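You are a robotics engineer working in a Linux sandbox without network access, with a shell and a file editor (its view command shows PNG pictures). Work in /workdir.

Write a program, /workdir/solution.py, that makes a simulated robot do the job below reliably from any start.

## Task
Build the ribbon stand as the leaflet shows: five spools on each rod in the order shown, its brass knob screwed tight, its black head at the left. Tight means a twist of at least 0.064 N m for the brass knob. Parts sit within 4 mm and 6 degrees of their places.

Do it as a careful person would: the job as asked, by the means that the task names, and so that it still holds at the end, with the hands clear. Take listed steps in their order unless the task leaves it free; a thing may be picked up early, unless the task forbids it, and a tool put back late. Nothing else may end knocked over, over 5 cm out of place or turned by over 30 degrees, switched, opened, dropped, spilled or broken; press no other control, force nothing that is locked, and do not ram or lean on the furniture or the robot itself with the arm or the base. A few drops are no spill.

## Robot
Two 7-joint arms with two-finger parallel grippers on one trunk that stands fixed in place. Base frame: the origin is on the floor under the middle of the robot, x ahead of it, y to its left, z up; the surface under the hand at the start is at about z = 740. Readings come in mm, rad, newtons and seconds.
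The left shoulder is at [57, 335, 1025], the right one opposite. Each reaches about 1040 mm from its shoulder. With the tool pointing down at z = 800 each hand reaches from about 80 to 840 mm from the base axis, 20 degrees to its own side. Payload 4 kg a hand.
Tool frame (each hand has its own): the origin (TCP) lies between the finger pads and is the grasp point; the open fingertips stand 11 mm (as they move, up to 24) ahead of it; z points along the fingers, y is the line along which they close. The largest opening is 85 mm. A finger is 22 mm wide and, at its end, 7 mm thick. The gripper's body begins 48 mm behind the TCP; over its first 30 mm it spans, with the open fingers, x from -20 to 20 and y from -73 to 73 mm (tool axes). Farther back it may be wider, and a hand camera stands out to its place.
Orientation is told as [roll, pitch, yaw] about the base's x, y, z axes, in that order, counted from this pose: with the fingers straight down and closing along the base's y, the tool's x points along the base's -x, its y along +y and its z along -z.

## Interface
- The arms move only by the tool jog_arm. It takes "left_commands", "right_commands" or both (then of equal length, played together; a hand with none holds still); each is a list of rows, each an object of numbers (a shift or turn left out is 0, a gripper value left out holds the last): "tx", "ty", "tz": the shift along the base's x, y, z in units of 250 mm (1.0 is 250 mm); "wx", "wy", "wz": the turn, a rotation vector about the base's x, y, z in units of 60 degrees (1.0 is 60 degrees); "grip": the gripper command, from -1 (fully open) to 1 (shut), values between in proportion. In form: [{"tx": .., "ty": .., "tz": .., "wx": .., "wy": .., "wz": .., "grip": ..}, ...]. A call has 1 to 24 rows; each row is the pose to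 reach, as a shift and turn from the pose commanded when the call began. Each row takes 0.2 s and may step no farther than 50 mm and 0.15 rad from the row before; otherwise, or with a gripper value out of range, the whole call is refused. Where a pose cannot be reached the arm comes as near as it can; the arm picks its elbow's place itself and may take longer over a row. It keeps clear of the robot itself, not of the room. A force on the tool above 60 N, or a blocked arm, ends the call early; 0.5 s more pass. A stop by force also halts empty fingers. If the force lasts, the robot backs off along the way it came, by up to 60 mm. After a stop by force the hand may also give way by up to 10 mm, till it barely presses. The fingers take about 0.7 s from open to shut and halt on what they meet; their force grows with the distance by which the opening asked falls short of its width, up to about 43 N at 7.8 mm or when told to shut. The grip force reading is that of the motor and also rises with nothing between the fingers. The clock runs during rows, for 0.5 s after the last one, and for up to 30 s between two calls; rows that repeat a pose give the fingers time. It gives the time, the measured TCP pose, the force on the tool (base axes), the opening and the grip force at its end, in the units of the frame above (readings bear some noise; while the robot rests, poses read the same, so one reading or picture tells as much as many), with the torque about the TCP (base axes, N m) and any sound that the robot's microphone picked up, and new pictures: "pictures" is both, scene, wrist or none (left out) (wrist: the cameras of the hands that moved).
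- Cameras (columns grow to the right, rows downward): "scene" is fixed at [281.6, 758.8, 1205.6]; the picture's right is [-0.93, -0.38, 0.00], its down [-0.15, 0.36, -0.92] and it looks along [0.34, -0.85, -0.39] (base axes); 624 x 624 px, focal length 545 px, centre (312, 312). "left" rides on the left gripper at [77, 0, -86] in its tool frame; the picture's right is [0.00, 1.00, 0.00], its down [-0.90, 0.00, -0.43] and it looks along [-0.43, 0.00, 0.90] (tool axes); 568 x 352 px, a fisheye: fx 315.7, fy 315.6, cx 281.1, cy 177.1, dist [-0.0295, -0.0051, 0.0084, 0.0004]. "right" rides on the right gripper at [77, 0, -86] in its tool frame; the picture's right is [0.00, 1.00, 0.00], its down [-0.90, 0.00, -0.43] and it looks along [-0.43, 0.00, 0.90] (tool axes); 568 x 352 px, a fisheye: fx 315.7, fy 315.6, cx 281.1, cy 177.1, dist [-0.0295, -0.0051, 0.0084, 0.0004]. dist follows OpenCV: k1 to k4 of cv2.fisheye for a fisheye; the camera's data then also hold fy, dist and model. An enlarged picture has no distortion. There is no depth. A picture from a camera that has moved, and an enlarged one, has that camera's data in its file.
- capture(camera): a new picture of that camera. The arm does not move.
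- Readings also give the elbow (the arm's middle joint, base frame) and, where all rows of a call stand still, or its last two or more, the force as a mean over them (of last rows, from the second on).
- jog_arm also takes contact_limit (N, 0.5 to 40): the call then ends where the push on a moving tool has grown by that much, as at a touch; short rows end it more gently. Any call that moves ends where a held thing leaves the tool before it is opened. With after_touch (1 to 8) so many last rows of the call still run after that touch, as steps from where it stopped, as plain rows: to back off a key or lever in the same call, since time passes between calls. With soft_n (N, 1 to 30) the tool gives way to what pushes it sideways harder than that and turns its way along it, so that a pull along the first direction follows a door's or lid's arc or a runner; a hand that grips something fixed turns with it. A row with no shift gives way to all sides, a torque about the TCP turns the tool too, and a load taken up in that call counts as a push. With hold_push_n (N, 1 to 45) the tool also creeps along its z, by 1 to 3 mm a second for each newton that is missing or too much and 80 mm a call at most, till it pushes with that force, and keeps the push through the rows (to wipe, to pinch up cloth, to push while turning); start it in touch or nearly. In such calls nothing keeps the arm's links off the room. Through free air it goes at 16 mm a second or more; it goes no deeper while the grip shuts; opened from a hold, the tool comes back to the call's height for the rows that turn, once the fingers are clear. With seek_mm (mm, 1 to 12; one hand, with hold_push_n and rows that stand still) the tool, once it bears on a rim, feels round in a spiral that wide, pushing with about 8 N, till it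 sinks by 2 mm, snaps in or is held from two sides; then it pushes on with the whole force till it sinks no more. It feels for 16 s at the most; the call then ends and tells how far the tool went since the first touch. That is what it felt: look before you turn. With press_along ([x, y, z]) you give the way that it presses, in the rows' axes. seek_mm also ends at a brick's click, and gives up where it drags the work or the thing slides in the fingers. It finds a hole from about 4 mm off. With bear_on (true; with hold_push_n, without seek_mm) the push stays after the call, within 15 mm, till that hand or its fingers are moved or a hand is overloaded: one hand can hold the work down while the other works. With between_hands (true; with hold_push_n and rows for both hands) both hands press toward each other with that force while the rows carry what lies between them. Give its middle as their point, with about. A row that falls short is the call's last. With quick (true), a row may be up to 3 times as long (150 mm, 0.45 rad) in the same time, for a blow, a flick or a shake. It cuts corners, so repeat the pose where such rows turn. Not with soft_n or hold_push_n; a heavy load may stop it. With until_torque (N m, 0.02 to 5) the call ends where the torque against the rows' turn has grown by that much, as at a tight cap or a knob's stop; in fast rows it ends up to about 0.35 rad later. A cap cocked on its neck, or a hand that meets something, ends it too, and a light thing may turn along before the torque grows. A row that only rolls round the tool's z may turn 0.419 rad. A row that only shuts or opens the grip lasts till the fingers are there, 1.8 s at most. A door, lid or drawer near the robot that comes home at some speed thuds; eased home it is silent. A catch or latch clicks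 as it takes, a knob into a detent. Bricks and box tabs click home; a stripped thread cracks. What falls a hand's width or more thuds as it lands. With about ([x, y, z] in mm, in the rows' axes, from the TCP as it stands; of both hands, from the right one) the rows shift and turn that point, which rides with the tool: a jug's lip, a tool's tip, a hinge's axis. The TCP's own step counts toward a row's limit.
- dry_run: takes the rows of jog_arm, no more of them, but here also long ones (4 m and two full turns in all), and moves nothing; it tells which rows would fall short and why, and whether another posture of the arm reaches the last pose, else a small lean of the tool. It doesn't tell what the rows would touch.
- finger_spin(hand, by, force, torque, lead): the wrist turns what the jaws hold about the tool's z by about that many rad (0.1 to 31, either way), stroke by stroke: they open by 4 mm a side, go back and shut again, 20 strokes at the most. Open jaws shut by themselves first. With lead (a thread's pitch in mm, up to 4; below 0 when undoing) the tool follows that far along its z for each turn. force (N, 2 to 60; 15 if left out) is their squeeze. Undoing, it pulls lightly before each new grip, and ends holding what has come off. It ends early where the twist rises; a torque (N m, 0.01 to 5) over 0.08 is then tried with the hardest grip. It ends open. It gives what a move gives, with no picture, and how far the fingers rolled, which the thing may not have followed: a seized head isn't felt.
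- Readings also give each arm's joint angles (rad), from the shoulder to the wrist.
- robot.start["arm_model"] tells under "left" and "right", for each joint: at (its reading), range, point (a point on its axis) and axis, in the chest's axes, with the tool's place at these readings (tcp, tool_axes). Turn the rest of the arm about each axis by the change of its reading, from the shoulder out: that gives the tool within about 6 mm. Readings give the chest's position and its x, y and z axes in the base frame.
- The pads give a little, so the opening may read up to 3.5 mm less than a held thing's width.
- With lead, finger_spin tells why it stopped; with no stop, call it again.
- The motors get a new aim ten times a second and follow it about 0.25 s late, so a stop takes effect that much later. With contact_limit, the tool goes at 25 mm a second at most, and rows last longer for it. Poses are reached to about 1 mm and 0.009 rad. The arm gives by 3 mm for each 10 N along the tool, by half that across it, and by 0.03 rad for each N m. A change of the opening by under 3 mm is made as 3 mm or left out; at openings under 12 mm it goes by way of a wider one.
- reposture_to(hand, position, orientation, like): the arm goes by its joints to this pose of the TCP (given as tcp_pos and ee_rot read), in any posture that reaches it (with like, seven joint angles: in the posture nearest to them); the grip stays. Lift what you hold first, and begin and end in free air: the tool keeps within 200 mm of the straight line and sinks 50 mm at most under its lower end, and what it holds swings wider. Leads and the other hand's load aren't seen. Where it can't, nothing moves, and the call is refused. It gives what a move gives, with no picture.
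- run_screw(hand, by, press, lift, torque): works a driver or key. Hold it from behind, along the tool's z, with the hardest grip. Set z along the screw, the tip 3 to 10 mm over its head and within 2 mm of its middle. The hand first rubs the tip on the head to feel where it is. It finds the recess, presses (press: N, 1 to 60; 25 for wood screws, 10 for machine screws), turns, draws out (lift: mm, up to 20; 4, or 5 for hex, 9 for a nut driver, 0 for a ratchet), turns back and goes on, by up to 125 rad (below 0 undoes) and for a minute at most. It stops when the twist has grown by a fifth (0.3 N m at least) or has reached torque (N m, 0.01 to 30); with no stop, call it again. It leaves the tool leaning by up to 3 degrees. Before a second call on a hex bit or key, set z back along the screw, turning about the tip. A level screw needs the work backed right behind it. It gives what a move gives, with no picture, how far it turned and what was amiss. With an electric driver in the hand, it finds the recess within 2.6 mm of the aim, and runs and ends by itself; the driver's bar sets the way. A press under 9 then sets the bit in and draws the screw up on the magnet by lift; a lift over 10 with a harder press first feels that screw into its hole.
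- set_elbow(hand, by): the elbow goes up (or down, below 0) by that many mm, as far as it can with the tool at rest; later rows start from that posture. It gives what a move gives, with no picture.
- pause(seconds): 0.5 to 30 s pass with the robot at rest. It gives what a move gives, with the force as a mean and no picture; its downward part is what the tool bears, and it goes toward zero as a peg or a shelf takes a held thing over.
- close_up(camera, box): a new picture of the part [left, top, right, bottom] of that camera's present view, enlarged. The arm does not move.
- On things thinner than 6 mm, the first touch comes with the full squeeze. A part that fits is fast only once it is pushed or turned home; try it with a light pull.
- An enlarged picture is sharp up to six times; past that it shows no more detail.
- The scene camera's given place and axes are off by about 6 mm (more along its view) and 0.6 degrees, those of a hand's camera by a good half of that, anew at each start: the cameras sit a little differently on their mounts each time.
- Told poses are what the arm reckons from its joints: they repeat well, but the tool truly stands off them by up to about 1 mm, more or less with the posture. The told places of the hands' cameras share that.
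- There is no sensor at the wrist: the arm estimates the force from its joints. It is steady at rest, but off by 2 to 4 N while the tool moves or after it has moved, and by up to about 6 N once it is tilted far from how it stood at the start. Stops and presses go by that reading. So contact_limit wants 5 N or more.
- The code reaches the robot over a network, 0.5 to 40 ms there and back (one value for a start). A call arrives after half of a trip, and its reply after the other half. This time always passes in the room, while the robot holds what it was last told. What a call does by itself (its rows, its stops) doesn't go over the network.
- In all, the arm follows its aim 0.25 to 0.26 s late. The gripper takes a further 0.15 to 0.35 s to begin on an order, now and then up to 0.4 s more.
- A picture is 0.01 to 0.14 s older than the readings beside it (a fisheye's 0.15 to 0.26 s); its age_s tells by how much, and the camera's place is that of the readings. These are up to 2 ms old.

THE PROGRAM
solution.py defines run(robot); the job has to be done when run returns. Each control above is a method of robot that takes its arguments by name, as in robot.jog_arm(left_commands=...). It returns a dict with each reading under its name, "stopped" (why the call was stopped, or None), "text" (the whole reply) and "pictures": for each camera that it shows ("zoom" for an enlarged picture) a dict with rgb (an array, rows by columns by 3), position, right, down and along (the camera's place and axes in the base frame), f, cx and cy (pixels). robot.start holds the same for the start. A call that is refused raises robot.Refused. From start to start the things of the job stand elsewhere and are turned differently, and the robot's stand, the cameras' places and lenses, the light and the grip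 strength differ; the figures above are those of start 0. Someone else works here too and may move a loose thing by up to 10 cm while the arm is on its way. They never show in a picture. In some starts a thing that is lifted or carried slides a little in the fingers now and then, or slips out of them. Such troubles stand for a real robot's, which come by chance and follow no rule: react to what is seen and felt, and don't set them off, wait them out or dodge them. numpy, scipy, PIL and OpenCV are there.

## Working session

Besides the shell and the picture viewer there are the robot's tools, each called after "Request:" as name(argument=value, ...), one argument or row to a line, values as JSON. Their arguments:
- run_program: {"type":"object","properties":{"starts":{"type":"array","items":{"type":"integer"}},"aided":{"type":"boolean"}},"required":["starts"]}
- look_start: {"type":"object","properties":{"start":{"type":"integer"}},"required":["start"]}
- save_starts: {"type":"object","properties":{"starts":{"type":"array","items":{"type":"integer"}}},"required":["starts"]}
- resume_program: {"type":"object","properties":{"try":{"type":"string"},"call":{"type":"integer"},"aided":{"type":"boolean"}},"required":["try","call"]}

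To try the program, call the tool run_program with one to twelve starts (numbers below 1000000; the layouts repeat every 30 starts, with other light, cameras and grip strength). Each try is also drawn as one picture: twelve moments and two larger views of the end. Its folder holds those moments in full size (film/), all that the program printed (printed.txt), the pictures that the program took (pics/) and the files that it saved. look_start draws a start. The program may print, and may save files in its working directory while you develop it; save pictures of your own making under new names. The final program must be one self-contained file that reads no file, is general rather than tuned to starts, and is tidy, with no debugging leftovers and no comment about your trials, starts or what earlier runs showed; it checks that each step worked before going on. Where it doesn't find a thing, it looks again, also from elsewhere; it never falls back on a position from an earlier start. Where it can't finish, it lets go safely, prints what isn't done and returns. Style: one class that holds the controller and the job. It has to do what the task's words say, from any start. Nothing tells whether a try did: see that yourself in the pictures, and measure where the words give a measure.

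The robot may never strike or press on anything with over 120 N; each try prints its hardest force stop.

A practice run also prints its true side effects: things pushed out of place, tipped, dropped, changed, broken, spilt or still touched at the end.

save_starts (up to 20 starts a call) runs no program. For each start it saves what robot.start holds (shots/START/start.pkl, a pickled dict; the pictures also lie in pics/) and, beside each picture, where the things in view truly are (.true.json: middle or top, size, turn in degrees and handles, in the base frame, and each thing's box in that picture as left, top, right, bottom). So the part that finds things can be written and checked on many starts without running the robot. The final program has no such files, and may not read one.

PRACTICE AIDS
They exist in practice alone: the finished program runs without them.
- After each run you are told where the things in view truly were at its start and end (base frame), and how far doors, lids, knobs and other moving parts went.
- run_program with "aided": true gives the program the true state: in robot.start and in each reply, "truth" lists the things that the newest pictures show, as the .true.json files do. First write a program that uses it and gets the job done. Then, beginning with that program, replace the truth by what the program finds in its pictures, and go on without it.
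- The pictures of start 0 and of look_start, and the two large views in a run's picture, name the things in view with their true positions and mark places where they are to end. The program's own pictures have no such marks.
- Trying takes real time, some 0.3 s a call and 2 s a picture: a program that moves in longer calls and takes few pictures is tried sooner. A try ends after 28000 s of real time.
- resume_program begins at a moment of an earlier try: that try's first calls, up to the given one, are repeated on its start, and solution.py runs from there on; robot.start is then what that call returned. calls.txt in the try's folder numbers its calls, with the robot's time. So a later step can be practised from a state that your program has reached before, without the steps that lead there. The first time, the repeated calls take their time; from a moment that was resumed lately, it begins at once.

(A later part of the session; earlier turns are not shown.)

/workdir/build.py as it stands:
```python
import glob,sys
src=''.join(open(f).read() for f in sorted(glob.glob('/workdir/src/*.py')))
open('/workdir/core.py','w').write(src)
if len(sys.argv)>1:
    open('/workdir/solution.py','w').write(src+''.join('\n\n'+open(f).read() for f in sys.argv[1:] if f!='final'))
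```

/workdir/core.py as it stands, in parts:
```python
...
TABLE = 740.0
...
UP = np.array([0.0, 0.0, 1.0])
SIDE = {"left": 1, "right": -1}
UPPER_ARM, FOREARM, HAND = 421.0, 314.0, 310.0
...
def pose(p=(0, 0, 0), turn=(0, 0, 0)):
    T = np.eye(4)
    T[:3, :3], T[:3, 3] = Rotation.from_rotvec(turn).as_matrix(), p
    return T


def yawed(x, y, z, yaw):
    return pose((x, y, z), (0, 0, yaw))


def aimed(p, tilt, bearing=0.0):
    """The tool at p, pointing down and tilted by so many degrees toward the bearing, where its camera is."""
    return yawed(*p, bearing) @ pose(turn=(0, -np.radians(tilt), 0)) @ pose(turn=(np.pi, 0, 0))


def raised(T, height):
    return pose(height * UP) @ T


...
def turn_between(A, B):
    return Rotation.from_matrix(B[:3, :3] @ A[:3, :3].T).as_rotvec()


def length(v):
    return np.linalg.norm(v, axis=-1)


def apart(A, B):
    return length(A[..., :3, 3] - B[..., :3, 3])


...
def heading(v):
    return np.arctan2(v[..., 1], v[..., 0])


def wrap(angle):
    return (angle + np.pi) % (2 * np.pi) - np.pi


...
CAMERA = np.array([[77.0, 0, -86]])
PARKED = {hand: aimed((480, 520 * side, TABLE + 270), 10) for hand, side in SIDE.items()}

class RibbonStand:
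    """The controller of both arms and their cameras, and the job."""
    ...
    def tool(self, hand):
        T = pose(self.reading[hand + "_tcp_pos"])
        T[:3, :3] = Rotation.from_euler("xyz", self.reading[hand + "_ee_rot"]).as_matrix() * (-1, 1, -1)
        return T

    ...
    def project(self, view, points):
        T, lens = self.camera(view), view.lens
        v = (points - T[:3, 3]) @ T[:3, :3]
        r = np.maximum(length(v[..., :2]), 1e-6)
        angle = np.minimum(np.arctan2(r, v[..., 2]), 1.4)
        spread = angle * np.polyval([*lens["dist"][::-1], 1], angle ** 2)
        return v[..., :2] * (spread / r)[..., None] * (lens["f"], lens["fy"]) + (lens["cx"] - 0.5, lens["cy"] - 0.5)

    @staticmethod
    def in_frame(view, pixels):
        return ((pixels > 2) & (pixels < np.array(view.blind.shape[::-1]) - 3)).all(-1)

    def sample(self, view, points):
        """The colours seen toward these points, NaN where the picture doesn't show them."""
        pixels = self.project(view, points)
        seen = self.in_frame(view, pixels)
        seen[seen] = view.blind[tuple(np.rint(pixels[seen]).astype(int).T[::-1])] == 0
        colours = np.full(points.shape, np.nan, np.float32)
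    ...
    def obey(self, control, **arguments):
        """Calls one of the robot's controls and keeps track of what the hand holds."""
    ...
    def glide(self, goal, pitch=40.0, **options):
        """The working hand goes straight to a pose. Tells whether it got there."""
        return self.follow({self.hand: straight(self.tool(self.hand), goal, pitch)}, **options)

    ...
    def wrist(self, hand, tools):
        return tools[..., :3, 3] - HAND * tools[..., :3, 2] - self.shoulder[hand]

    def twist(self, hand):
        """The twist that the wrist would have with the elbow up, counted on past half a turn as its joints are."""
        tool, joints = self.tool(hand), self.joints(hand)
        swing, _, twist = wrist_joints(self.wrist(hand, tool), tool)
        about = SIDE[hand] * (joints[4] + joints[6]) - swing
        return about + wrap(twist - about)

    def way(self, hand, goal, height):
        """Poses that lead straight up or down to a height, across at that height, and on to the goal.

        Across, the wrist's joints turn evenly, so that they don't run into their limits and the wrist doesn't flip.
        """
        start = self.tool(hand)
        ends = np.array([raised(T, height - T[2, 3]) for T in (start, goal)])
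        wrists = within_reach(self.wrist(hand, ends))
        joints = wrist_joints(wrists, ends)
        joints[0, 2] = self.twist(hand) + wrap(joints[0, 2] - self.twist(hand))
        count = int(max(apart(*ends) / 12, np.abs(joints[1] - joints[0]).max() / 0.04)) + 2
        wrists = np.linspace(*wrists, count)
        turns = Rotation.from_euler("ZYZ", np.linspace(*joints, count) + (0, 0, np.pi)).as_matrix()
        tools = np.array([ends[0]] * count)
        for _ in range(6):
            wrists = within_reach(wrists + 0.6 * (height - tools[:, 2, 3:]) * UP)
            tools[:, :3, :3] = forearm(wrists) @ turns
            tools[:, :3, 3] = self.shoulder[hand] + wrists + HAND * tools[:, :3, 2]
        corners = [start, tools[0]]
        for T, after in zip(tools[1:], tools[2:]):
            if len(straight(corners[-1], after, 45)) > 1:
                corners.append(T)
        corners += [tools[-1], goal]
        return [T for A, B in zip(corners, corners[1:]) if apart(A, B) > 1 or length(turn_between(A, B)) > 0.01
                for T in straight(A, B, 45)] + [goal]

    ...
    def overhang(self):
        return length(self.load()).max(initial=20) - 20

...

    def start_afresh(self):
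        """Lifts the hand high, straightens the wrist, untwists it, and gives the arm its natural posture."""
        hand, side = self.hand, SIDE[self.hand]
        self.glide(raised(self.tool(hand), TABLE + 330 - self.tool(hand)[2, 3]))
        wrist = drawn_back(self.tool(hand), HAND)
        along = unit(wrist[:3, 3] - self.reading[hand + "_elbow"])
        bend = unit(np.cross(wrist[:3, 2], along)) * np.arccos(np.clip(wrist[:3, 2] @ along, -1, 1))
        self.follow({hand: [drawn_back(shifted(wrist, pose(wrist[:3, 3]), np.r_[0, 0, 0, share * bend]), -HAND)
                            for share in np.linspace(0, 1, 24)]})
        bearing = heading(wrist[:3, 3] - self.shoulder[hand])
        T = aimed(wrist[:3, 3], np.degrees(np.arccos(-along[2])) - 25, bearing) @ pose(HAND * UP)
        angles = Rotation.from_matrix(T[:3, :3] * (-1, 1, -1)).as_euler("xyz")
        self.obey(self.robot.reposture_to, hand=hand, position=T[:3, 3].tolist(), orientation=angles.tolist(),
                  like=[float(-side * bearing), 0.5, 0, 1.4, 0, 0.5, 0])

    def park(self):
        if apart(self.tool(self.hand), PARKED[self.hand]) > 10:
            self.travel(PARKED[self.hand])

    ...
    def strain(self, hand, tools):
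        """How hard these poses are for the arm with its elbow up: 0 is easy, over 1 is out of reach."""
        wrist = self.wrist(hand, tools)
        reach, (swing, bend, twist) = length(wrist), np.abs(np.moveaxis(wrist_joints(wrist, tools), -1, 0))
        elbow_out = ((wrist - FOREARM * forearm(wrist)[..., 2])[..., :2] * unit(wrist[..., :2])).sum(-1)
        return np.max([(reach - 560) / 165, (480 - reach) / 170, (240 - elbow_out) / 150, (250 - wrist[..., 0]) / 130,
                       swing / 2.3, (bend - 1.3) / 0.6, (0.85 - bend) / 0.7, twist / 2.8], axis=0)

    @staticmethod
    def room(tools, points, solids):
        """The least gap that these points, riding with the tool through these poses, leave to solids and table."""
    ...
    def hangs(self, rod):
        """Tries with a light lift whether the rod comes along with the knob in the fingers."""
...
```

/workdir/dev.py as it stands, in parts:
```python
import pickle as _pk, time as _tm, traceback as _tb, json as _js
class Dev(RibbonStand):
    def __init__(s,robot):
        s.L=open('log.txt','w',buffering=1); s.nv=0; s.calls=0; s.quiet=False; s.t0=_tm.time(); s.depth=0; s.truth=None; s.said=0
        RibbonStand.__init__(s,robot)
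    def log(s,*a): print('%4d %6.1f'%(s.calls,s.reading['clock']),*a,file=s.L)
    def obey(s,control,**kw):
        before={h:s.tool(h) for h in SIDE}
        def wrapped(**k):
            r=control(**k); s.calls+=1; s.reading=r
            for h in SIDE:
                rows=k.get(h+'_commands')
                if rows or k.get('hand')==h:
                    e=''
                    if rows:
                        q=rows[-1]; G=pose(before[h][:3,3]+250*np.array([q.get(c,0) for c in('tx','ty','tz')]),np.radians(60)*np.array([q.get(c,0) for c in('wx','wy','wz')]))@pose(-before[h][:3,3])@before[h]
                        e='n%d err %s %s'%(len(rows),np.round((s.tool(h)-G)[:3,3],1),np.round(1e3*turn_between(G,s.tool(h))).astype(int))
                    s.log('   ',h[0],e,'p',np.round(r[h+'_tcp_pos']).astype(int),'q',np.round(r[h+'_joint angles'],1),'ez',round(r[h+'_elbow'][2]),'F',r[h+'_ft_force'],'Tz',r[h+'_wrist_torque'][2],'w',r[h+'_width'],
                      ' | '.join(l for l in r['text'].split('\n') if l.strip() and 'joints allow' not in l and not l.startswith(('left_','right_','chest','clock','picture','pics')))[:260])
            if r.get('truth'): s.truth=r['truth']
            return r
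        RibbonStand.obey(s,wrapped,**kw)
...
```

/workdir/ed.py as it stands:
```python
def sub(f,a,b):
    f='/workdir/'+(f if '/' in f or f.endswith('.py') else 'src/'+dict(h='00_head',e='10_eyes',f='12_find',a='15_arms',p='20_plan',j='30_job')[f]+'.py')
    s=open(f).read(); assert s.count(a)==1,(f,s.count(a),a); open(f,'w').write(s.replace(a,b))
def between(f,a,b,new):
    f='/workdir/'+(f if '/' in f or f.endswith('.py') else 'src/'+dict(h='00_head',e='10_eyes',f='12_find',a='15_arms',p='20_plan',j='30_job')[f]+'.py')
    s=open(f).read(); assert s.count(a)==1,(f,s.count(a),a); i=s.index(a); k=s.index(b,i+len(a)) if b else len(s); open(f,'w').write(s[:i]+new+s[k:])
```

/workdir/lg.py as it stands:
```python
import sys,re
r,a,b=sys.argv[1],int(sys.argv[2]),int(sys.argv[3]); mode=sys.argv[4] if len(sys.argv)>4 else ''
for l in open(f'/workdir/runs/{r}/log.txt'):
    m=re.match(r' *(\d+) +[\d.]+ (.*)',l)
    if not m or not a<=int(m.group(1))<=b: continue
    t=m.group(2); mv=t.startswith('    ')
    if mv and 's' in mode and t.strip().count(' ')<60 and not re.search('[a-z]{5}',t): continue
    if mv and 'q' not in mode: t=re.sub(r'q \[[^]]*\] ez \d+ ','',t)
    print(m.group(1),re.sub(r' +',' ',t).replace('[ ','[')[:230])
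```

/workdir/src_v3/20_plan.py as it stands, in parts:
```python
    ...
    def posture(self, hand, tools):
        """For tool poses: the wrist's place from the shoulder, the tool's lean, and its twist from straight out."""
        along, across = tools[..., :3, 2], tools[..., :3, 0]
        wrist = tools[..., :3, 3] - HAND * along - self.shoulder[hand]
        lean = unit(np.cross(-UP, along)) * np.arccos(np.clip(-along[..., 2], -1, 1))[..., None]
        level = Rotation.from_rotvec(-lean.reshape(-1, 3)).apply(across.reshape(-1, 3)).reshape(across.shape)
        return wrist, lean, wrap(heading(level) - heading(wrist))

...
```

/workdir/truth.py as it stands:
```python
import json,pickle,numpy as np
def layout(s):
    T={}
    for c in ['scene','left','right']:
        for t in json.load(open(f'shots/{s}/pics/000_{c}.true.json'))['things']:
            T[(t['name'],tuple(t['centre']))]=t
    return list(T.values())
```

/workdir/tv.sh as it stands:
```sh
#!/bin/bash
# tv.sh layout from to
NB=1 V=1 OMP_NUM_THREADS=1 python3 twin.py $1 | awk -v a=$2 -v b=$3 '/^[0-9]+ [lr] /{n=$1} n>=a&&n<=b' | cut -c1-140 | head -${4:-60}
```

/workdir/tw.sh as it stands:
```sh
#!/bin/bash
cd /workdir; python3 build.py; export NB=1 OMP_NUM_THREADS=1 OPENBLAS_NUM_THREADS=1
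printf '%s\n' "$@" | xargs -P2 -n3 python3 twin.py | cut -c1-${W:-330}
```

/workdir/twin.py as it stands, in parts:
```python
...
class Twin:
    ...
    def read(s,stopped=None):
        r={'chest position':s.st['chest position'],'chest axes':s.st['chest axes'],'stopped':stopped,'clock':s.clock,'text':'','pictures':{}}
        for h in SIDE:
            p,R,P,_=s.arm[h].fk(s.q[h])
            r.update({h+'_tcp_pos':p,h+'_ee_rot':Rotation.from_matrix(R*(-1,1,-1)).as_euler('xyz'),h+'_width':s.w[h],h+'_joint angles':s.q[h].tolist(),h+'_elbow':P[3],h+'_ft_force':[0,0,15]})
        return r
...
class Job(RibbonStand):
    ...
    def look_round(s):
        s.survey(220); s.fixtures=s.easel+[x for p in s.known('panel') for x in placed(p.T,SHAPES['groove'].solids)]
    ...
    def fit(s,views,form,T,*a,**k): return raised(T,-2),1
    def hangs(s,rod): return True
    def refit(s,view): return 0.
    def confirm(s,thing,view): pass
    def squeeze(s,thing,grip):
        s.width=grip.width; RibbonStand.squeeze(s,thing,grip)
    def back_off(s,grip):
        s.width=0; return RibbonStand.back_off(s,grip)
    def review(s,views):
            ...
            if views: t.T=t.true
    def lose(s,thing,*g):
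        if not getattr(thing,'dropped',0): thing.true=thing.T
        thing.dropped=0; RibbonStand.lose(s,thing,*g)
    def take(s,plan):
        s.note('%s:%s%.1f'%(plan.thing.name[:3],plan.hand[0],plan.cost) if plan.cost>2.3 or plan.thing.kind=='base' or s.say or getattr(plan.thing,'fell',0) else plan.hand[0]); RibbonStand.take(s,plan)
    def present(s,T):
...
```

```bash
cd /workdir; python3 - <<'E'
from ed import *
between('p','        return np.max([(reach - 560)','    @staticmethod\n    def room','''        return np.max([(reach - 560) / 165, (480 - reach) / 170, (240 - elbow_out) / 150, (250 - wrist[..., 0]) / 130,
                       swing / 2.3, (bend - 1.3) / 0.6, (0.85 - bend) / 0.65, (twist / 2.95) ** 3,
                       -SIDE[hand] * tools[..., 1, 3] / 400], axis=0)

''')
sub('h','aimed((480, 520 * side, TABLE + 270), 10)','aimed((450, 570 * side, TABLE + 280), 10)')
sub('twin.py','plan.cost>2.3','plan.cost>2.5')
E
./tw.sh $(seq 0 19)
```

```text
 0/None llrrrrrlrrrlrrlr | short 0 elb 27 rep 0 flips 0 q6 32@16 link 64@345 arms 208@238 body 16@30 easel 100@1 clock 729 t12
 3/None  pan:r2.5  bas:l0.5 lrrrrrllrrlrrll | short 1 elb 16 rep 0 flips 0 q6 38@74 link 87@53 arms 143@70 body 7@246 easel 94@52 clock 724 t13
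 4/None llllllllllllrrll | short 0 elb 8 rep 0 flips 0 q6 17@85 link 70@60 arms 38@194 body 13@212 easel 48@47 clock 671 t13
 1/None  bas:l0.1 llrrrrrllrllrrll | short 0 elb 19 rep 0 flips 0 q6 43@207 link 99@205 arms 10@51 body 4@71 easel 63@230 clock 718 t15
 5/None lrrrrrrllrrlrrll | short 0 elb 11 rep 0 flips 0 q6 46@44 link 51@170 arms 191@202 body 7@85 easel 100@1 clock 673 t12
 2/None llrrrrrlrrrlrrlr | short 0 elb 14 rep 0 flips 0 q6 34@236 link 67@167 arms 258@318 body 16@68 easel 56@237 clock 655 t11
 6/None llrrlllllrrlrrlr | short 0 elb 15 rep 0 flips 0 q6 43@94 link 67@67 arms 88@168 body 4@259 easel 22@33 clock 687 t14
 9/None llrllllllllllllll | short 0 elb 11 rep 0 flips 0 q6 17@38 link 72@166 arms 69@206 body 5@165 easel 86@34 clock 661 t17
 7/None llrrrrlllrllrrll | short 0 elb 16 rep 0 flips 0 q6 27@92 link 80@91 arms 44@198 body 15@83 easel 70@30 clock 696 t12
10/None rrrrrrrllrrrrrll | short 0 elb 13 rep 0 flips 0 q6 37@17 link 51@165 arms 93@317 body 8@82 easel 100@1 clock 666 t12
 8/None rlrrrrrlrrrlrrll | short 0 elb 18 rep 0 flips 0 q6 58@264 link 84@77 arms 41@186 body 15@115 easel 82@265 clock 729 t13
11/None lrrrrrrlrrrlrrll | short 0 elb 8 rep 0 flips 0 q6 27@58 link 79@64 arms 131@185 body 9@232 easel 19@51 clock 650 t11
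12/None llrrrrrlrrrlrrll | short 0 elb 27 rep 0 flips 0 q6 22@258 link 16@183 arms 240@209 body 17@213 easel 100@1 clock 739 t13
15/None rrrrrrrllrrrrrrl | short 3 elb 21 rep 1 flips 0 q6 23@191 link 51@185 arms 4@60 body -23@191 easel 78@56 clock 766 t15
13/None llrrrrrlrrrlrrll | short 0 elb 15 rep 0 flips 0 q6 60@19 link 105@245 arms 89@177 body 11@273 easel 92@47 clock 720 t13
16/None  bas:r0.3 r bas:r0.1 lrrrrrllrllrrrr | short 0 elb 20 rep 0 flips 0 q6 66@126 link 41@191 arms 14@213 body 5@105 easel 71@69 clock 756 t18
14/None  pan:r2.5  bas:r0.5 llrrllllrrlrrll | short 0 elb 16 rep 0 flips 0 q6 26@71 link 85@47 arms 14@203 body 5@260 easel 81@64 clock 725 t14
17/None lrrrrrrlrrrlrrll | short 1 elb 15 rep 0 flips 0 q6 36@269 link 74@53 arms 66@173 body 16@66 easel 100@1 clock 696 t12
18/None rrrrrrrllrrlrrll | short 0 elb 12 rep 0 flips 0 q6 45@21 link 84@174 arms 118@99 body 15@104 easel 100@1 clock 663 t12
19/None  bas:r0.3 llrrrrrllrrlrrll | short 0 elb 16 rep 0 flips 0 q6 30@41 link 76@242 arms 168@62 body 13@224 easel 25@42 clock 706 t12
```

```bash
cd /workdir; (echo 15; ./tv.sh 15 181 194;./tv.sh 15 58 61; echo 3; ./tv.sh 3 0 400 1000 | grep -B3 -A3 SHORT) > /tmp/a.txt & (echo 17; ./tv.sh 17 0 400 1000 | grep -B3 -A3 SHORT; echo 1; ./tv.sh 1 49 52; echo 12; ./tv.sh 12 178 185 ) > /tmp/b.txt; wait; cat /tmp/a.txt /tmp/b.txt
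```

```text
15
181 l n12 [302. 139. 959.] [ 0.1  0.8  0.6  2.3 -1.   1.7 -2.1] 
182 l n12 [431. 220. 916.] [-0.2  1.1  0.6  2.3 -1.4  2.  -2.9] 
183 l n5 [411. 206. 832.] [-0.2  1.4  0.5  2.2 -1.4  2.  -2.7] 
184 l n6 [430. 155. 830.] [-0.1  1.4  0.4  2.2 -1.6  2.  -2.8] 
185 l n1 [430. 155. 830.] [-0.1  1.4  0.4  2.2 -1.6  2.  -2.8] 
186 l n4 [430. 155. 875.] [-0.1  1.2  0.4  2.3 -1.6  2.  -2.8] 
187 l n12 [457. 170. 935.] [-0.1  1.1  0.4  2.3 -1.6  1.9 -2.9] SHORT
188 l n12 [469. 178. 986.] [-0.2  0.9  0.3  2.3 -1.6  1.8 -3.1] SHORT
189 l n3 [ 463.  176. 1009.] [-0.2  0.8  0.3  2.3 -1.6  1.8 -3.1] SHORT
190 l n24 [311. 517. 695.] [ 0.1  1.   0.7  2.3 -1.6  0.4 -3.1] 
191 l repost [-0.4  0.8  0.   2.3  0.   0.2  0. ] 0.001 26 10
192 l n12 [459.  37. 722.] [ 0.5  0.9 -0.1  1.6 -0.1  0.8 -0.5] 
193 l n13 [ 537. -134.  868.] [ 0.7  0.9 -0.1  1.  -0.1  1.2 -0.7] 
194 l n1 [ 537. -134.  868.] [ 0.7  0.9 -0.1  1.  -0.1  1.2 -0.7] 
58 r n12 [468. -67. 959.] [ 0.2  0.6 -0.3  1.4 -0.2  1.3  0.4] 
59 r n12 [349.  11. 958.] [ 1.1  0.7  0.1  1.2  0.3  1.6 -1.1] 
   near right 15 3 [ 212.  335. 1190.] [ 109.  350. 1197.]
   near right 14 3 [ 198.  293. 1167.] [ 109.  350. 1197.]
60 r n13 [370. 202. 929.] [ 1.4  1.1  0.4  0.7  0.4  1.7 -1.9] 
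61 r n3 [428. 154. 929.] [ 1.4  1.   0.4  0.9  0.4  1.5 -1.9] 
3
18 r n5 [550. -90. 895.] [ 0.   1.2 -0.7  0.7  0.1  1.8  2.1] 
## bas:l0.5
19 r elbow [ 0.2  1.1 -0.   0.7 -0.4  1.8  2.4]
20 r n12 [ 545.  -90. 1017.] [ 0.   1.1 -0.7  0.6  0.   2.   2.1] SHORT
21 r elbow [ 0.2  1.  -0.1  0.6 -0.5  2.   2.3]
22 r n12 [ 470. -260. 1020.] [ 0.   0.5  0.2  1.4 -0.4  1.6  1.6] 
23 r n12 [ 471. -440. 1020.] [-0.1  0.3  0.5  1.6 -0.3  1.3  1.1] 
17
15 l n1 [436. -82. 849.] [ 1.   1.   0.2  0.9  0.   1.5 -2.7] 
16 l n6 [ 442. -102.  905.] [ 1.   1.   0.2  0.7 -0.   1.8 -2.7] 
## pan:r1.1
17 l n12 [ 431.  -86. 1015.] [ 1.   0.9  0.2  0.6  0.   1.9 -2.7] SHORT
18 l n12 [ 318.  203. 1021.] [ 0.5  0.3 -0.   1.7  0.   1.6 -1.3] 
19 l n12 [ 450.  570. 1020.] [-0.5  0.3  0.1  1.6 -0.2  1.1  0.7] 
20 l n1 [ 450.  570. 1020.] [-0.5  0.3  0.1  1.6 -0.2  1.1  0.7] 
1
49 r n4 [ 779. -302.  810.] [ 0.4  1.1  0.2  1.2  0.7  0.8 -1.7] 
50 r n12 [560. -88. 960.] [ 0.9  0.7  0.1  1.3  0.7  1.3 -1.7] 
   near right 15 3 [ 225.  300. 1189.] [ 113.  346. 1197.]
   near right 15 3 [ 216.  308. 1159.] [ 113.  346. 1197.]
51 r n13 [396. 205. 929.] [ 1.3  1.   0.   0.9  0.7  1.5 -2. ] 
52 r n3 [461. 167. 929.] [ 1.2  1.   0.   1.   0.7  1.4 -1.9] 
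12
178 l n2 [ 450.  570. 1020.] [-0.3  0.3  0.4  1.6 -0.3  1.1  0.8] 
179 r elbow [-0.3  0.3  0.5  1.6 -0.3  1.1  0.8]
180 r n12 [ 469. -197. 1019.] [-0.   0.4  0.   1.6 -0.6  1.4  1.3] 
181 r n12 [ 464.  142. 1020.] [ 0.2  1.  -0.4  1.  -0.8  1.5  2. ] 
182 r n7 [464. 142. 849.] [ 0.2  1.3 -0.4  1.  -0.8  1.4  2.2] 
183 r n6 [431. 182. 830.] [ 0.3  1.3 -0.4  1.1 -0.8  1.3  2.2] 
184 r n1 [431. 182. 830.] [ 0.3  1.3 -0.4  1.1 -0.8  1.3  2.2] 
185 r n4 [430. 182. 875.] [ 0.3  1.2 -0.4  1.1 -0.8  1.3  2.2] 
```

```bash
cd /workdir; python3 - <<'E'
from ed import *
sub('a','''        joints[0, 2] = self.twist(hand) + wrap(joints[0, 2] - self.twist(hand))
''','''        joints[0, 2] = self.twist(hand) + wrap(joints[0, 2] - self.twist(hand))
        joints = np.clip(joints, (-2.2, 0.35, -2.8), (2.2, 1.8, 2.8))
''')
between('a','    def start_afresh(self','    def park(self','''    def start_afresh(self):
        """Lifts the hand and leads the arm by its joints, a quarter of the way at a time, to an easy posture."""
        hand, side = self.hand, SIDE[self.hand]
        self.glide(raised(self.tool(hand), max(0, TABLE + 230 + self.overhang() - self.tool(hand)[2, 3])))
        easy = -side * heading(self.wrist(hand, self.tool(hand))), 0.3, 0, 1.4, 0, 1.4, 0
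        for joints in np.linspace(self.joints(hand), easy, 5)[1:]:
            T = pose(self.shoulder[hand])
            for swing, bend, link in zip(joints[::2], joints[1::2], (UPPER_ARM, FOREARM, HAND)):
                T = T @ yawed(0, 0, 0, side * swing * (-1 if link == UPPER_ARM else 1)) @ pose(turn=(0, bend, 0)) @ pose(link * UP)
            angles = Rotation.from_matrix((T @ yawed(0, 0, 0, side * joints[6]))[:3, :3] * (1, -1, -1)).as_euler("xyz")
            self.obey(self.robot.reposture_to, hand=hand, position=T[:3, 3].tolist(), orientation=angles.tolist(),
                      like=joints.tolist())

''')
sub('p','''(250 - wrist[..., 0]) / 130,
''','''(250 - wrist[..., 0]) / 130,
                       (330 - length((wrist + 2 * self.shoulder[hand] * (0, 1, 0))[..., :2])) / 130,
''')
E
python3 build.py; NB=1 python3 - <<'E'
from twin import *
j=Job(3)
for hand,side in SIDE.items():
  for joints in ([.3,.8,.5,1.4,.7,1.0,-1.2],[-.3,1.2,-1,2.0,-1.9,1.5,2.2]):
    j.tw.q[hand]=np.array(joints); U=j.tw.T(hand)
    T = pose(j.shoulder[hand])
    for swing, bend, link in zip(joints[::2], joints[1::2], (UPPER_ARM, FOREARM, HAND)):
        T = T @ yawed(0, 0, 0, side * swing * (-1 if link == UPPER_ARM else 1)) @ pose(turn=(0, bend, 0)) @ pose(link * UP)
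    T=T@yawed(0,0,0,side*joints[6]+np.pi); print(apart(T,U),turn_between(T,U))
E
```

```text
8.89971283683993 [-0.  0. -0.]
10.759190021851584 [0. 0. 0.]
8.860462746434669 [-0.  0.  0.]
10.656068322906822 [-0.  0.  0.]
```

```bash
cd /workdir; python3 - <<'E'
from ed import *
sub('a','''            for swing, bend, link in zip(joints[::2], joints[1::2], (UPPER_ARM, FOREARM, HAND)):
                T = T @ yawed(0, 0, 0, side * swing * (-1 if link == UPPER_ARM else 1)) @ pose(turn=(0, bend, 0)) @ pose(link * UP)
''','''            for swing, bend, link in zip(joints[:6:2] * (-side, side, side), joints[1::2], (UPPER_ARM, FOREARM, HAND)):
                T = T @ yawed(0, 0, 0, swing) @ pose(turn=(0, bend, 0)) @ pose(link * UP)
''')
E
python3 build.py; NB=1 python3 - <<'E'
from twin import *
j=Job(3); j.look_round()
for hand,q in (('right',[-0.1,0.2,-0.2,1.8,-3.05,-0.8,3.]),('right',[1.5,1.8,2.5,2.,1.8,-1.9,-3.]),('left',[-0.1,1.1,0.4,2.3,-1.6,1.9,-2.9]),('left',[-0.5,1.4,-1.3,1.3,-2.9,-1.,3.]),('right',[0.6,1.3,-0.1,2.,0.6,-1.6,0.1]),('right',[1.6,0.8,0.8,1.7,-3.,-0.4,2.1])):
    j.hand=hand; j.tw.q[hand]=np.array(q); j.tw.cmd[hand]=j.tw.T(hand); j.reading=j.tw.read(); print(j.tool(hand)[:3,3]); j.tw.verbose=1; j.start_afresh()
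E
./tw.sh $(seq 0 19)
```

```text
[ 530.96 -303.81 1017.18]
5 r n1 [ 531. -304. 1017.] [-0.1  0.2 -0.2  1.8 -3.  -0.8  3. ] 
6 r repost [-0.1  0.2 -0.2  1.7 -2.3 -0.2  2.3] 0.0 33 0
7 r repost [-0.   0.3 -0.1  1.6 -1.5  0.3  1.5] 0.0 34 0
8 r repost [ 0.   0.3 -0.   1.5 -0.8  0.9  0.8] 0.0 33 0
9 r repost [ 0.1  0.3  0.   1.4 -0.   1.4  0. ] 0.0 30 0
[ 427.5  -101.84  920.08]
10 r n2 [ 427. -102.  970.] [ 1.5  1.7  2.5  1.9  1.9 -1.9 -3. ] 
11 r repost [ 1.4  1.3  1.9  1.8  1.4 -1.1 -2.2] 0.0 9 0
12 r repost [ 1.3  1.   1.3  1.7  0.9 -0.3 -1.5] 0.0 11 0
13 r repost [ 1.1  0.6  0.6  1.6  0.5  0.6 -0.7] 0.0 14 0
14 r repost [ 1.   0.3  0.   1.4 -0.   1.4  0. ] 0.0 31 4
[455.36 163.59 911.91]
15 l n2 [455. 164. 970.] [-0.1  0.9  0.4  2.3 -1.6  1.9 -3. ] 
16 l repost [-0.2  0.8  0.3  2.1 -1.2  1.8 -2.3] 0.0 10 0
17 l repost [-0.2  0.6  0.2  1.9 -0.8  1.6 -1.5] 0.0 9 0
18 l repost [-0.3  0.5  0.1  1.6 -0.4  1.5 -0.7] 0.0 8 4
19 l repost [-0.4  0.3  0.   1.4 -0.   1.4  0. ] 0.0 12 0
[586.5   62.5  889.43]
20 l n3 [586.  63. 970.] [-0.5  1.3 -1.4  1.3 -3.  -1.1  2.9] 
21 l repost [-0.4  1.1 -1.   1.3 -2.2 -0.5  2.2] 0.0 50 33
22 l repost [-0.2  0.8 -0.7  1.3 -1.5  0.2  1.5] 0.0 42 0
23 l repost [-0.1  0.6 -0.3  1.4 -0.7  0.8  0.7] 0.0 39 0
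24 l repost [ 0.   0.3  0.   1.4 -0.   1.4  0. ] 0.0 28 16
[437.75 186.97 815.55]
25 r n4 [438. 187. 970.] [ 0.6  0.9 -0.1  2.2  0.6 -1.4 -0. ] 
26 r repost [ 0.6  0.7 -0.1  2.   0.4 -0.7 -0. ] 0.0 12 0
27 r repost [ 0.6  0.6 -0.1  1.8  0.3  0.  -0. ] 0.0 12 3
28 r repost [ 0.7  0.4 -0.   1.6  0.1  0.7  0. ] 0.0 11 0
29 r repost [ 0.7  0.3  0.   1.4 -0.   1.4  0. ] 0.0 4 0
[477.33 122.77 894.75]
30 r n2 [477. 123. 970.] [ 1.6  0.7  0.8  1.6 -3.  -0.6  2.2] 
31 r repost [ 1.5  0.6  0.6  1.6 -2.2 -0.1  1.6] 0.0 28 0
32 r repost [ 1.4  0.5  0.4  1.5 -1.5  0.4  1.1] 0.0 25 0
33 r repost [ 1.2  0.4  0.2  1.5 -0.7  0.9  0.6] 0.0 29 0
34 r repost [ 1.1  0.3  0.   1.4 -0.   1.4  0. ] 0.0 24 8
 0/None llrrrrrlrrrlrrlr | short 0 elb 27 rep 0 flips 0 q6 32@16 link 64@345 arms 208@238 body 16@30 easel 100@1 clock 729 t13
 3/None  pan:r2.5  bas:l0.5 lrrrrrllrrlrrll | short 0 elb 15 rep 0 flips 0 q6 38@71 link 87@51 arms 145@68 body 7@244 easel 94@50 clock 721 t14
 4/None llllllllllllrrll | short 0 elb 9 rep 0 flips 0 q6 17@85 link 70@60 arms 119@90 body 11@197 easel 48@47 clock 671 t14
 1/None  bas:l0.1 llrrrrrllrllrrll | short 0 elb 20 rep 0 flips 0 q6 43@208 link 99@206 arms 89@214 body 4@71 easel 63@231 clock 718 t16
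 5/None lrrrrrrllrrlrrll | short 0 elb 11 rep 0 flips 0 q6 46@43 link 51@169 arms 191@201 body 7@84 easel 100@1 clock 672 t13
 2/None llrrrrrlrrrlrrlr | short 0 elb 14 rep 0 flips 0 q6 34@236 link 67@167 arms 258@318 body 16@68 easel 56@237 clock 655 t12
 6/None llrrlllllrrlrrlr | short 0 elb 15 rep 0 flips 0 q6 36@177 link 67@67 arms 127@168 body 4@258 easel 22@33 clock 684 t15
 9/None llrllllllllllllll | short 0 elb 12 rep 0 flips 0 q6 15@207 link 72@166 arms 135@239 body 5@165 easel 86@34 clock 660 t18
 7/None llrrrrlllrrlrrll | short 0 elb 17 rep 0 flips 0 q6 27@92 link 80@91 arms 131@66 body 15@83 easel 70@30 clock 690 t13
10/None rrrrrrrllrrrrrll | short 0 elb 13 rep 0 flips 0 q6 37@17 link 51@165 arms 170@54 body 8@82 easel 100@1 clock 664 t14
 8/None rlrrrrrllrrlrrll | short 0 elb 17 rep 0 flips 0 q6 49@98 link 84@75 arms 111@206 body 6@97 easel 82@265 clock 725 t14
11/None lrrrrrrlrrrlrrll | short 0 elb 8 rep 0 flips 0 q6 27@58 link 79@64 arms 131@200 body 9@232 easel 19@51 clock 650 t13
12/None llrrrrrlrrrlrrll | short 0 elb 27 rep 0 flips 0 q6 22@258 link 16@183 arms 240@209 body 17@213 easel 100@1 clock 739 t15
15/None rrrrrrrllrrrrrrl | short 0 elb 21 rep 0 flips 0 q6 2@64 link 51@175 arms 24@45 body 4@217 easel 78@57 clock 718 t16
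13/None llrrrrrllrrlrrll | short 0 elb 14 rep 0 flips 0 q6 52@181 link 105@241 arms 163@52 body 11@269 easel 92@47 clock 713 t14
16/None  bas:r0.3 r bas:r0.1 lrrrrrllrllrrrr | short 0 elb 18 rep 0 flips 0 q6 61@215 link 41@191 arms 103@222 body 5@105 easel 71@69 clock 742 t19
14/None  pan:r2.5  bas:r0.5 lllllllllllrrll | short 0 elb 11 rep 0 flips 0 q6 28@48 link 85@47 arms 127@87 body 5@247 easel 65@61 clock 694 t14
17/None lrrrrrrllrrlrrll | short 0 elb 12 rep 0 flips 0 q6 37@266 link 74@52 arms 94@194 body 15@106 easel 100@1 clock 688 t13
18/None rrrrrrrllrrlrrll | short 0 elb 14 rep 0 flips 0 q6 45@21 link 84@177 arms 195@176 body 16@262 easel 100@1 clock 670 t13
19/None  bas:r0.3 llrrrrrllrrlrrll | short 0 elb 16 rep 0 flips 0 q6 30@41 link 76@242 arms 168@62 body 13@224 easel 25@42 clock 706 t13
```

```bash
cd /workdir; python3 - <<'E'
from ed import *
sub('dev.py','''    def lose(s,thing,*g):''','''    def hangs(s,rod):
        seen=[]; mean=np.nanmean
        def spy(*a,**k): seen.append(mean(*a,**k)); return seen[-1]
        np.nanmean=spy
        try: return RibbonStand.hangs(s,rod)
        finally: np.nanmean=mean; s.log('  hangs',np.round(seen,3))
    def lose(s,thing,*g):''')
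sub('dev.py','''        before={h''','''        if s.reading['clock']>CAP: raise TimeoutError('cap')
        before={h''')
sub('dev.py','class Dev(','CAP=1300\nclass Dev(')
E
python3 build.py dev.py; cp core.py /tmp/core_bg.py; mkdir -p /tmp/bg; cp core.py twin.py truth.py kin0.py leaflets.pkl /tmp/bg/; ln -sfn /workdir/shots /tmp/bg/shots; cd /tmp/bg; (for s in 1 2 3 4 5; do for n in $(seq 0 19); do echo $n/$s; done; done | NB=1 OMP_NUM_THREADS=1 xargs -P1 -n5 python3 twin.py > /tmp/var.txt 2>&1 &)
```

```text
(no output)
```

Request:
run_program(
  starts=[2,13,16,9],
  aided=true,
)

```text
start 2: the program ran to its end; ended at 873 s after 359 calls; force stops 0; side effects: none; picture: runs/026_start2/film.png
truly, at the start (base frame, mm): stand base middle [705.0, 27.0, 749.0], turned -65.0 degrees; side panel middle [752.0, 270.0, 815.0], turned -68.0 degrees; side panel middle [775.0, 215.0, 815.0], turned -68.0 degrees; spool rod middle [511.0, 153.0, 816.0], turned -124.0 degrees; red ribbon spool middle [761.0, -277.0, 751.0], turned -87.0 degrees; orange ribbon spool middle [723.0, -181.0, 751.0], turned 82.0 degrees; yellow ribbon spool middle [497.0, -233.0, 751.0], turned -99.0 degrees; green ribbon spool middle [631.0, -158.0, 751.0], turned -152.0 degrees; teal ribbon spool middle [549.0, -418.0, 751.0], turned 37.0 degrees; spool rod middle [458.0, 223.0, 816.0], turned -134.0 degrees; black ribbon spool middle [624.0, -252.0, 751.0], turned -104.0 degrees; blue ribbon spool middle [513.0, -37.0, 751.0], turned -160.0 degrees; purple ribbon spool middle [690.0, 371.0, 751.0], turned 75.0 degrees; pink ribbon spool middle [640.0, -367.0, 751.0], turned 115.0 degrees; white ribbon spool middle [858.0, -323.0, 751.0], turned 77.0 degrees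; brass knob middle [604.0, 184.0, 754.0], turned 51.0 degrees
truly, at the end (base frame, mm): stand base middle [705.0, 27.0, 749.0], turned -65.0 degrees; side panel middle [734.0, -33.0, 810.0], turned -65.0 degrees; side panel middle [677.0, 88.0, 810.0], turned -65.0 degrees; spool rod middle [665.0, 19.0, 808.0], turned -155.0 degrees; red ribbon spool middle [649.0, 52.0, 807.0], turned -155.0 degrees; orange ribbon spool middle [659.0, 32.0, 807.0], turned 25.0 degrees; yellow ribbon spool middle [670.0, 8.0, 807.0], turned -155.0 degrees; green ribbon spool middle [679.0, -12.0, 807.0], turned 25.0 degrees; teal ribbon spool middle [689.0, -32.0, 807.0], turned -155.0 degrees; black ribbon spool middle [722.0, 86.0, 861.0], turned 24.0 degrees; blue ribbon spool middle [731.0, 66.0, 861.0], turned 25.0 degrees; purple ribbon spool middle [742.0, 43.0, 860.0], turned 25.0 degrees; pink ribbon spool middle [752.0, 23.0, 860.0], turned 25.0 degrees; white ribbon spool middle [761.0, 3.0, 860.0], turned 25.0 degrees; brass knob middle [772.0, -20.0, 862.0], turned -155.0 degrees; brass knob middle [699.0, -55.0, 808.0], turned 25.0 degrees
84 the green spool doesn't go down the rod
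109 the teal spool doesn't go down the rod
calls 359 clock 872.8

start 13: the program ran to its end; ended at 958 s after 364 calls; force stops 0; side effects: none; picture: runs/026_start13/film.png
truly, at the start (base frame, mm): stand base middle [611.0, -96.0, 749.0], turned -168.0 degrees; side panel middle [698.0, 239.0, 815.0], turned -116.0 degrees; side panel middle [672.0, 185.0, 815.0], turned -116.0 degrees; spool rod middle [563.0, 78.0, 816.0], turned -55.0 degrees; red ribbon spool middle [780.0, -347.0, 751.0], turned -100.0 degrees; orange ribbon spool middle [715.0, -251.0, 751.0], turned -80.0 degrees; yellow ribbon spool middle [478.0, -398.0, 751.0], turned 88.0 degrees; green ribbon spool middle [618.0, -239.0, 751.0], turned -96.0 degrees; teal ribbon spool middle [476.0, -500.0, 751.0], turned 29.0 degrees; spool rod middle [634.0, 44.0, 816.0], turned 118.0 degrees; black ribbon spool middle [619.0, -361.0, 751.0], turned -116.0 degrees; blue ribbon spool middle [524.0, -250.0, 751.0], turned 104.0 degrees; purple ribbon spool middle [711.0, 354.0, 751.0], turned 23.0 degrees; pink ribbon spool middle [583.0, -467.0, 751.0], turned -135.0 degrees; white ribbon spool middle [764.0, -462.0, 751.0], turned -107.0 degrees; brass knob middle [530.0, 184.0, 754.0], turned 63.0 degrees
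truly, at the end (base frame, mm): stand base middle [611.0, -96.0, 749.0], turned -168.0 degrees; side panel middle [677.0, -83.0, 810.0], turned -168.0 degrees; side panel middle [546.0, -109.0, 810.0], turned -169.0 degrees; spool rod middle [538.0, 187.0, 765.0], turned -157.0 degrees; red ribbon spool middle [552.0, 154.0, 766.0], turned -156.0 degrees; orange ribbon spool middle [543.0, 174.0, 766.0], turned -156.0 degrees; yellow ribbon spool middle [535.0, 195.0, 766.0], turned -157.0 degrees; green ribbon spool middle [526.0, 216.0, 766.0], turned 23.0 degrees; teal ribbon spool middle [516.0, 236.0, 766.0], turned 23.0 degrees; spool rod middle [634.0, 44.0, 816.0], turned 118.0 degrees; black ribbon spool middle [619.0, -361.0, 751.0], turned -116.0 degrees; blue ribbon spool middle [524.0, -250.0, 751.0], turned 104.0 degrees; purple ribbon spool middle [711.0, 354.0, 751.0], turned 23.0 degrees; pink ribbon spool middle [583.0, -467.0, 751.0], turned -135.0 degrees; white ribbon spool middle [764.0, -462.0, 751.0], turned -107.0 degrees; brass knob middle [506.0, 262.0, 765.0], turned -157.0 degrees
16 the panel's tabs don't go into their slots
45 the red isn't where it was
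194 the knob doesn't screw down
220 the fingers missed the front rod
241 the front rod is nowhere to be seen
Stopped, as the front rod is nowhere to be seen. Not done: tightening the knob on the front rod, laying the front rod into its notches, choosing the rear rod, threading the black spool, threading the blue spool, threading the purple spool, threading the pink spool, threading the white spool, starting the knob on the rear rod, tightening the knob on the rear rod, laying the rear rod into its notches.
calls 364 clock 957.9

start 16: the program ran to its end; ended at 978 s after 372 calls; force stops 0; side effects: none; picture: runs/026_start16/film.png
truly, at the start (base frame, mm): stand base middle [672.0, -91.0, 749.0], turned 76.0 degrees; side panel middle [744.0, 151.0, 815.0], turned -118.0 degrees; side panel middle [716.0, 98.0, 815.0], turned -118.0 degrees; spool rod middle [417.0, 88.0, 816.0], turned -156.0 degrees; red ribbon spool middle [736.0, -354.0, 751.0], turned -73.0 degrees; orange ribbon spool middle [748.0, -268.0, 751.0], turned -13.0 degrees; yellow ribbon spool middle [486.0, -312.0, 751.0], turned 160.0 degrees; green ribbon spool middle [628.0, -252.0, 751.0], turned -70.0 degrees; teal ribbon spool middle [432.0, -410.0, 751.0], turned -154.0 degrees; spool rod middle [581.0, 95.0, 816.0], turned 65.0 degrees; black ribbon spool middle [621.0, -374.0, 751.0], turned -61.0 degrees; blue ribbon spool middle [504.0, -158.0, 751.0], turned 68.0 degrees; purple ribbon spool middle [628.0, 333.0, 751.0], turned -17.0 degrees; pink ribbon spool middle [528.0, -493.0, 751.0], turned -90.0 degrees; white ribbon spool middle [634.0, -468.0, 751.0], turned -79.0 degrees; brass knob middle [529.0, 203.0, 754.0], turned 103.0 degrees
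truly, at the end (base frame, mm): stand base middle [586.0, -52.0, 749.0], turned -63.0 degrees; side panel middle [616.0, -112.0, 810.0], turned -63.0 degrees; side panel middle [556.0, 8.0, 810.0], turned -64.0 degrees; spool rod middle [417.0, 89.0, 816.0], turned -156.0 degrees; red ribbon spool middle [529.0, -28.0, 807.0], turned 27.0 degrees; orange ribbon spool middle [539.0, -48.0, 807.0], turned 27.0 degrees; yellow ribbon spool middle [552.0, -71.0, 807.0], turned -153.0 degrees; green ribbon spool middle [562.0, -91.0, 807.0], turned 27.0 degrees; teal ribbon spool middle [571.0, -111.0, 807.0], turned -153.0 degrees; spool rod middle [546.0, -61.0, 808.0], turned -153.0 degrees; black ribbon spool middle [417.0, 89.0, 779.0], turned -30.0 degrees; blue ribbon spool middle [418.0, 89.0, 801.0], turned -50.0 degrees; purple ribbon spool middle [418.0, 90.0, 823.0], turned -48.0 degrees; pink ribbon spool middle [417.0, 90.0, 845.0], turned 139.0 degrees; white ribbon spool middle [418.0, 90.0, 867.0], turned -29.0 degrees; brass knob middle [583.0, -133.0, 808.0], turned 27.0 degrees
47 the panel's tabs don't go into their slots
61 the panel's tabs don't go into their slots
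132 the teal isn't where it was
227 the knob doesn't screw down
370 there is no way to bring the knob to the rear rod
Stopped, as there is no way to bring the knob to the rear rod. Not done: starting the knob on the rear rod, tightening the knob on the rear rod, laying the rear rod into its notches.
calls 372 clock 978.0

start 9: the program ran to its end; ended at 716 s after 284 calls; force stops 0; side effects: none; picture: runs/026_start9/film.png
truly, at the start (base frame, mm): stand base middle [532.0, 19.0, 749.0], turned -6.0 degrees; side panel middle [582.0, 220.0, 815.0], turned -76.0 degrees; side panel middle [596.0, 162.0, 815.0], turned -76.0 degrees; spool rod middle [435.0, 147.0, 816.0], turned 74.0 degrees; red ribbon spool middle [766.0, -334.0, 751.0], turned 128.0 degrees; orange ribbon spool middle [625.0, -184.0, 751.0], turned -50.0 degrees; yellow ribbon spool middle [367.0, -200.0, 751.0], turned 153.0 degrees; green ribbon spool middle [536.0, -144.0, 751.0], turned -90.0 degrees; teal ribbon spool middle [382.0, -357.0, 751.0], turned -62.0 degrees; spool rod middle [393.0, 236.0, 816.0], turned -127.0 degrees; black ribbon spool middle [475.0, -277.0, 751.0], turned -75.0 degrees; blue ribbon spool middle [452.0, -127.0, 751.0], turned -76.0 degrees; purple ribbon spool middle [570.0, 417.0, 751.0], turned -129.0 degrees; pink ribbon spool middle [522.0, -359.0, 751.0], turned -78.0 degrees; white ribbon spool middle [623.0, -283.0, 751.0], turned -86.0 degrees; brass knob middle [401.0, 349.0, 754.0], turned -145.0 degrees
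truly, at the end (base frame, mm): stand base middle [532.0, 19.0, 749.0], turned -6.0 degrees; side panel middle [599.0, 11.0, 810.0], turned -6.0 degrees; side panel middle [466.0, 26.0, 810.0], turned -6.0 degrees; spool rod middle [560.0, 315.0, 765.0], turned -69.0 degrees; red ribbon spool middle [593.0, 329.0, 766.0], turned -69.0 degrees; orange ribbon spool middle [573.0, 320.0, 766.0], turned 111.0 degrees; yellow ribbon spool middle [552.0, 312.0, 766.0], turned 111.0 degrees; green ribbon spool middle [531.0, 304.0, 766.0], turned 111.0 degrees; teal ribbon spool middle [504.0, 295.0, 766.0], turned 110.0 degrees; spool rod middle [393.0, 236.0, 816.0], turned -127.0 degrees; black ribbon spool middle [475.0, -277.0, 751.0], turned -75.0 degrees; blue ribbon spool middle [452.0, -127.0, 751.0], turned -76.0 degrees; purple ribbon spool middle [570.0, 417.0, 751.0], turned -129.0 degrees; pink ribbon spool middle [522.0, -359.0, 751.0], turned -78.0 degrees; white ribbon spool middle [623.0, -283.0, 751.0], turned -86.0 degrees; brass knob middle [401.0, 349.0, 754.0], turned -145.0 degrees
16 the panel isn't where it was
124 the knob doesn't catch the rod's thread
126 the front rod isn't where it was
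144 the knob isn't where it was
165 the front rod is nowhere to be seen
Stopped, as the front rod is nowhere to be seen. Not done: starting the knob on the front rod, tightening the knob on the front rod, laying the front rod into its notches, choosing the rear rod, threading the black spool, threading the blue spool, threading the purple spool, threading the pink spool, threading the white spool, starting the knob on the rear rod, tightening the knob on the rear rod, laying the rear rod into its notches.
calls 284 clock 715.6
```

```bash
cd /workdir; echo == 9; python3 lg.py 026_start9 108 130; grep -h hangs runs/026*/log.txt
```

```text
== 9
108  l n12 err [0.5 0.3 -1.1] [-2 -2 -2] p [458 249 939] F [2.2, 0.1, -0.8] Tz 0.0 w 45.5 
109  l n13 err [-0.2 -0.2 0.6] [0 0 -2] p [483 286 813] F [1.5, 0.3, -0.2] Tz 0.06 w 45.5 
109  confirm v31 knob +0 share0 0.81 max 0.81 [0.1 0.5 0. ] TRUTH [82.7 -62.2 0. ] yaw 20.0 -145.0 tilt 0.0 0
110  l n5 err [-0.6 -0. 0. ] [0 0 8] p [483 287 767] F [1.9, -1.0, 1.1] Tz 0.1 w 45.5 
111  l n1 err [0.1 -0.1 0.3] [0 0 -2] p [483 287 767] F [2.0, -1.1, 1.1] Tz 0.11 w 27.8 
112  l n4 err [-0.2 0.5 0. ] [0 0 0] p [483 287 812] F [1.6, -0.4, -0.9] Tz -0.09 w 27.8 
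113  l n12 err [0.8 -0.6 -0.1] [-2 -2 -5] p [463 243 937] F [1.3, -0.7, -0.1] Tz -0.03 w 27.8 
114  l n12 err [-0.6 -0.3 -0.3] [0 -2 4] p [436 185 937] F [2.2, -0.6, 0.2] Tz 0.01 w 27.8 
115  l n3 err [0. 0.7 0.4] [0 -2 -3] p [437 186 939] F [1.7, 0.3, -0.3] Tz 0.05 w 27.8 
115  refit v32 knob 0.9 share0 0.94 max 0.94 [-0.2 -0.8 -0.4] [0 2 0] TRUTH [36.5 -163.5 171.8] yaw -90.2 -145.0 tilt 0.2 0
115  confirm v32 front rod +5 share0 0.73 max 0.73 [-0.3 -0.5 0. ] TRUTH [1.4 -1.9 0. ] yaw 0.0 74.0 tilt 0.0 0
115 > lower . 14 5
116  l n2 err [1. -0.3 -0.3] [5 -2 -2] p [437 144 938] F [0.6, -0.7, 0.6] Tz 0.08 w 27.8 
117  l n2 err [-0.7 -0.3 -0.2] [-5 7 -2] p [435 144 927] F [0.4, -0.7, 0.5] Tz 0.06 w 27.8 
118  l n3 err [0.2 -0.1 5.9] [2 -3 7] p [436 144 919] F [1.2, -1.5, 0.5] Tz 0.05 w 27.8 stopped in row 3 (left hand): the force on the tool changed by as much as was asked; the commanded pose now lies on the row's line, as far along a
118 < lower 5.9
118 > wind . 8
119  l n9 err [0.4 -0.2 -2.8] [-4 -2 0] p [436 144 916] F [0.9, -1.1, 6.9] Tz 0.06 w 27.8 
120  l n1 err [-1.4 0.3 -4.4] [2 0 0] p [435 144 916] F [1.4, -0.6, -0.6] Tz -0.01 w 27.8 
120 < wind 6.9
121  l n3 err [0.4 0.1 0.2] [0 -2 0] p [435 144 916] F [1.4, -0.7, -0.7] Tz 0.0 w 27.8 
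122  l n3 err [0.3 0.1 0. ] [1 9 0] p [435 144 924] F [1.5, -0.2, -1.9] Tz 0.0 w 27.8 
123  l n3 err [0.4 0. 0.4] [-1 0 0] p [435 144 916] F [1.1, -1.8, -0.9] Tz 0.02 w 27.8 
123  hangs [0.24 0.234]
124  l n2 err [0. 0.5 0.1] [1 -2 0] p [435 145 938] F [2.6, -0.7, -0.3] Tz -0.08 w 27.8 
124 SETBACK the knob doesn't catch the rod's thread
124 > mount_on front rod knob . .
125  l n12 err [-0.1 -0.3 -0. ] [3 -1 -2] p [416 155 938] F [1.9, -0.8, -2.4] Tz 0.06 w 27.8 
126  l n13 err [-0.2 -0.6 -0.1] [-2 3 -4] p [401 163 938] F [1.3, -1.0, -1.1] Tz 0.03 w 27.8 
126  refit v35 knob 0.6 share0 0.85 max 0.85 [0. 0.5 -0.3] [0 1 0] TRUTH [0.4 -185.9 171.2] yaw -30.2 -145.0 tilt 0.2 0
126  lose front rod [436. 144. 740.]
126  confirm v35 front rod +5 share0 0.13 max 0.15 
126 SETBACK the front rod isn't where it was
126 > look_at .
127  l n12 err [0.5 0.5 0.5] [4 1 -1] p [420 139 938] F [1.3, -0.8, -1.5] Tz -0.01 w 27.8 
128  l n12 err [-0.1 -0.1 -0.9] [1 -2 1] p [436 124 978] F [-0.5, -1.7, -1.5] Tz 0.05 w 27.8 
129  l p [436 124 979] F [-0.1, -1.6, -1.1] Tz -0.08 w 27.8 left hand out of reach, approached as far as the arm can: row 1
130  l n13 err [-0.2 -0.3 0. ] [-7 3 5] p [371 31 979] F [-0.6, -1.7, -0.8] Tz -0.06 w 27.8 
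 144  322.5   hangs [0.149 0.299]
 178  402.2   hangs [0.12  0.396]
 132  271.8   hangs [0.046 0.355]
 291  670.3   hangs [0.039 0.289]
 123  280.0   hangs [0.24  0.234]
```

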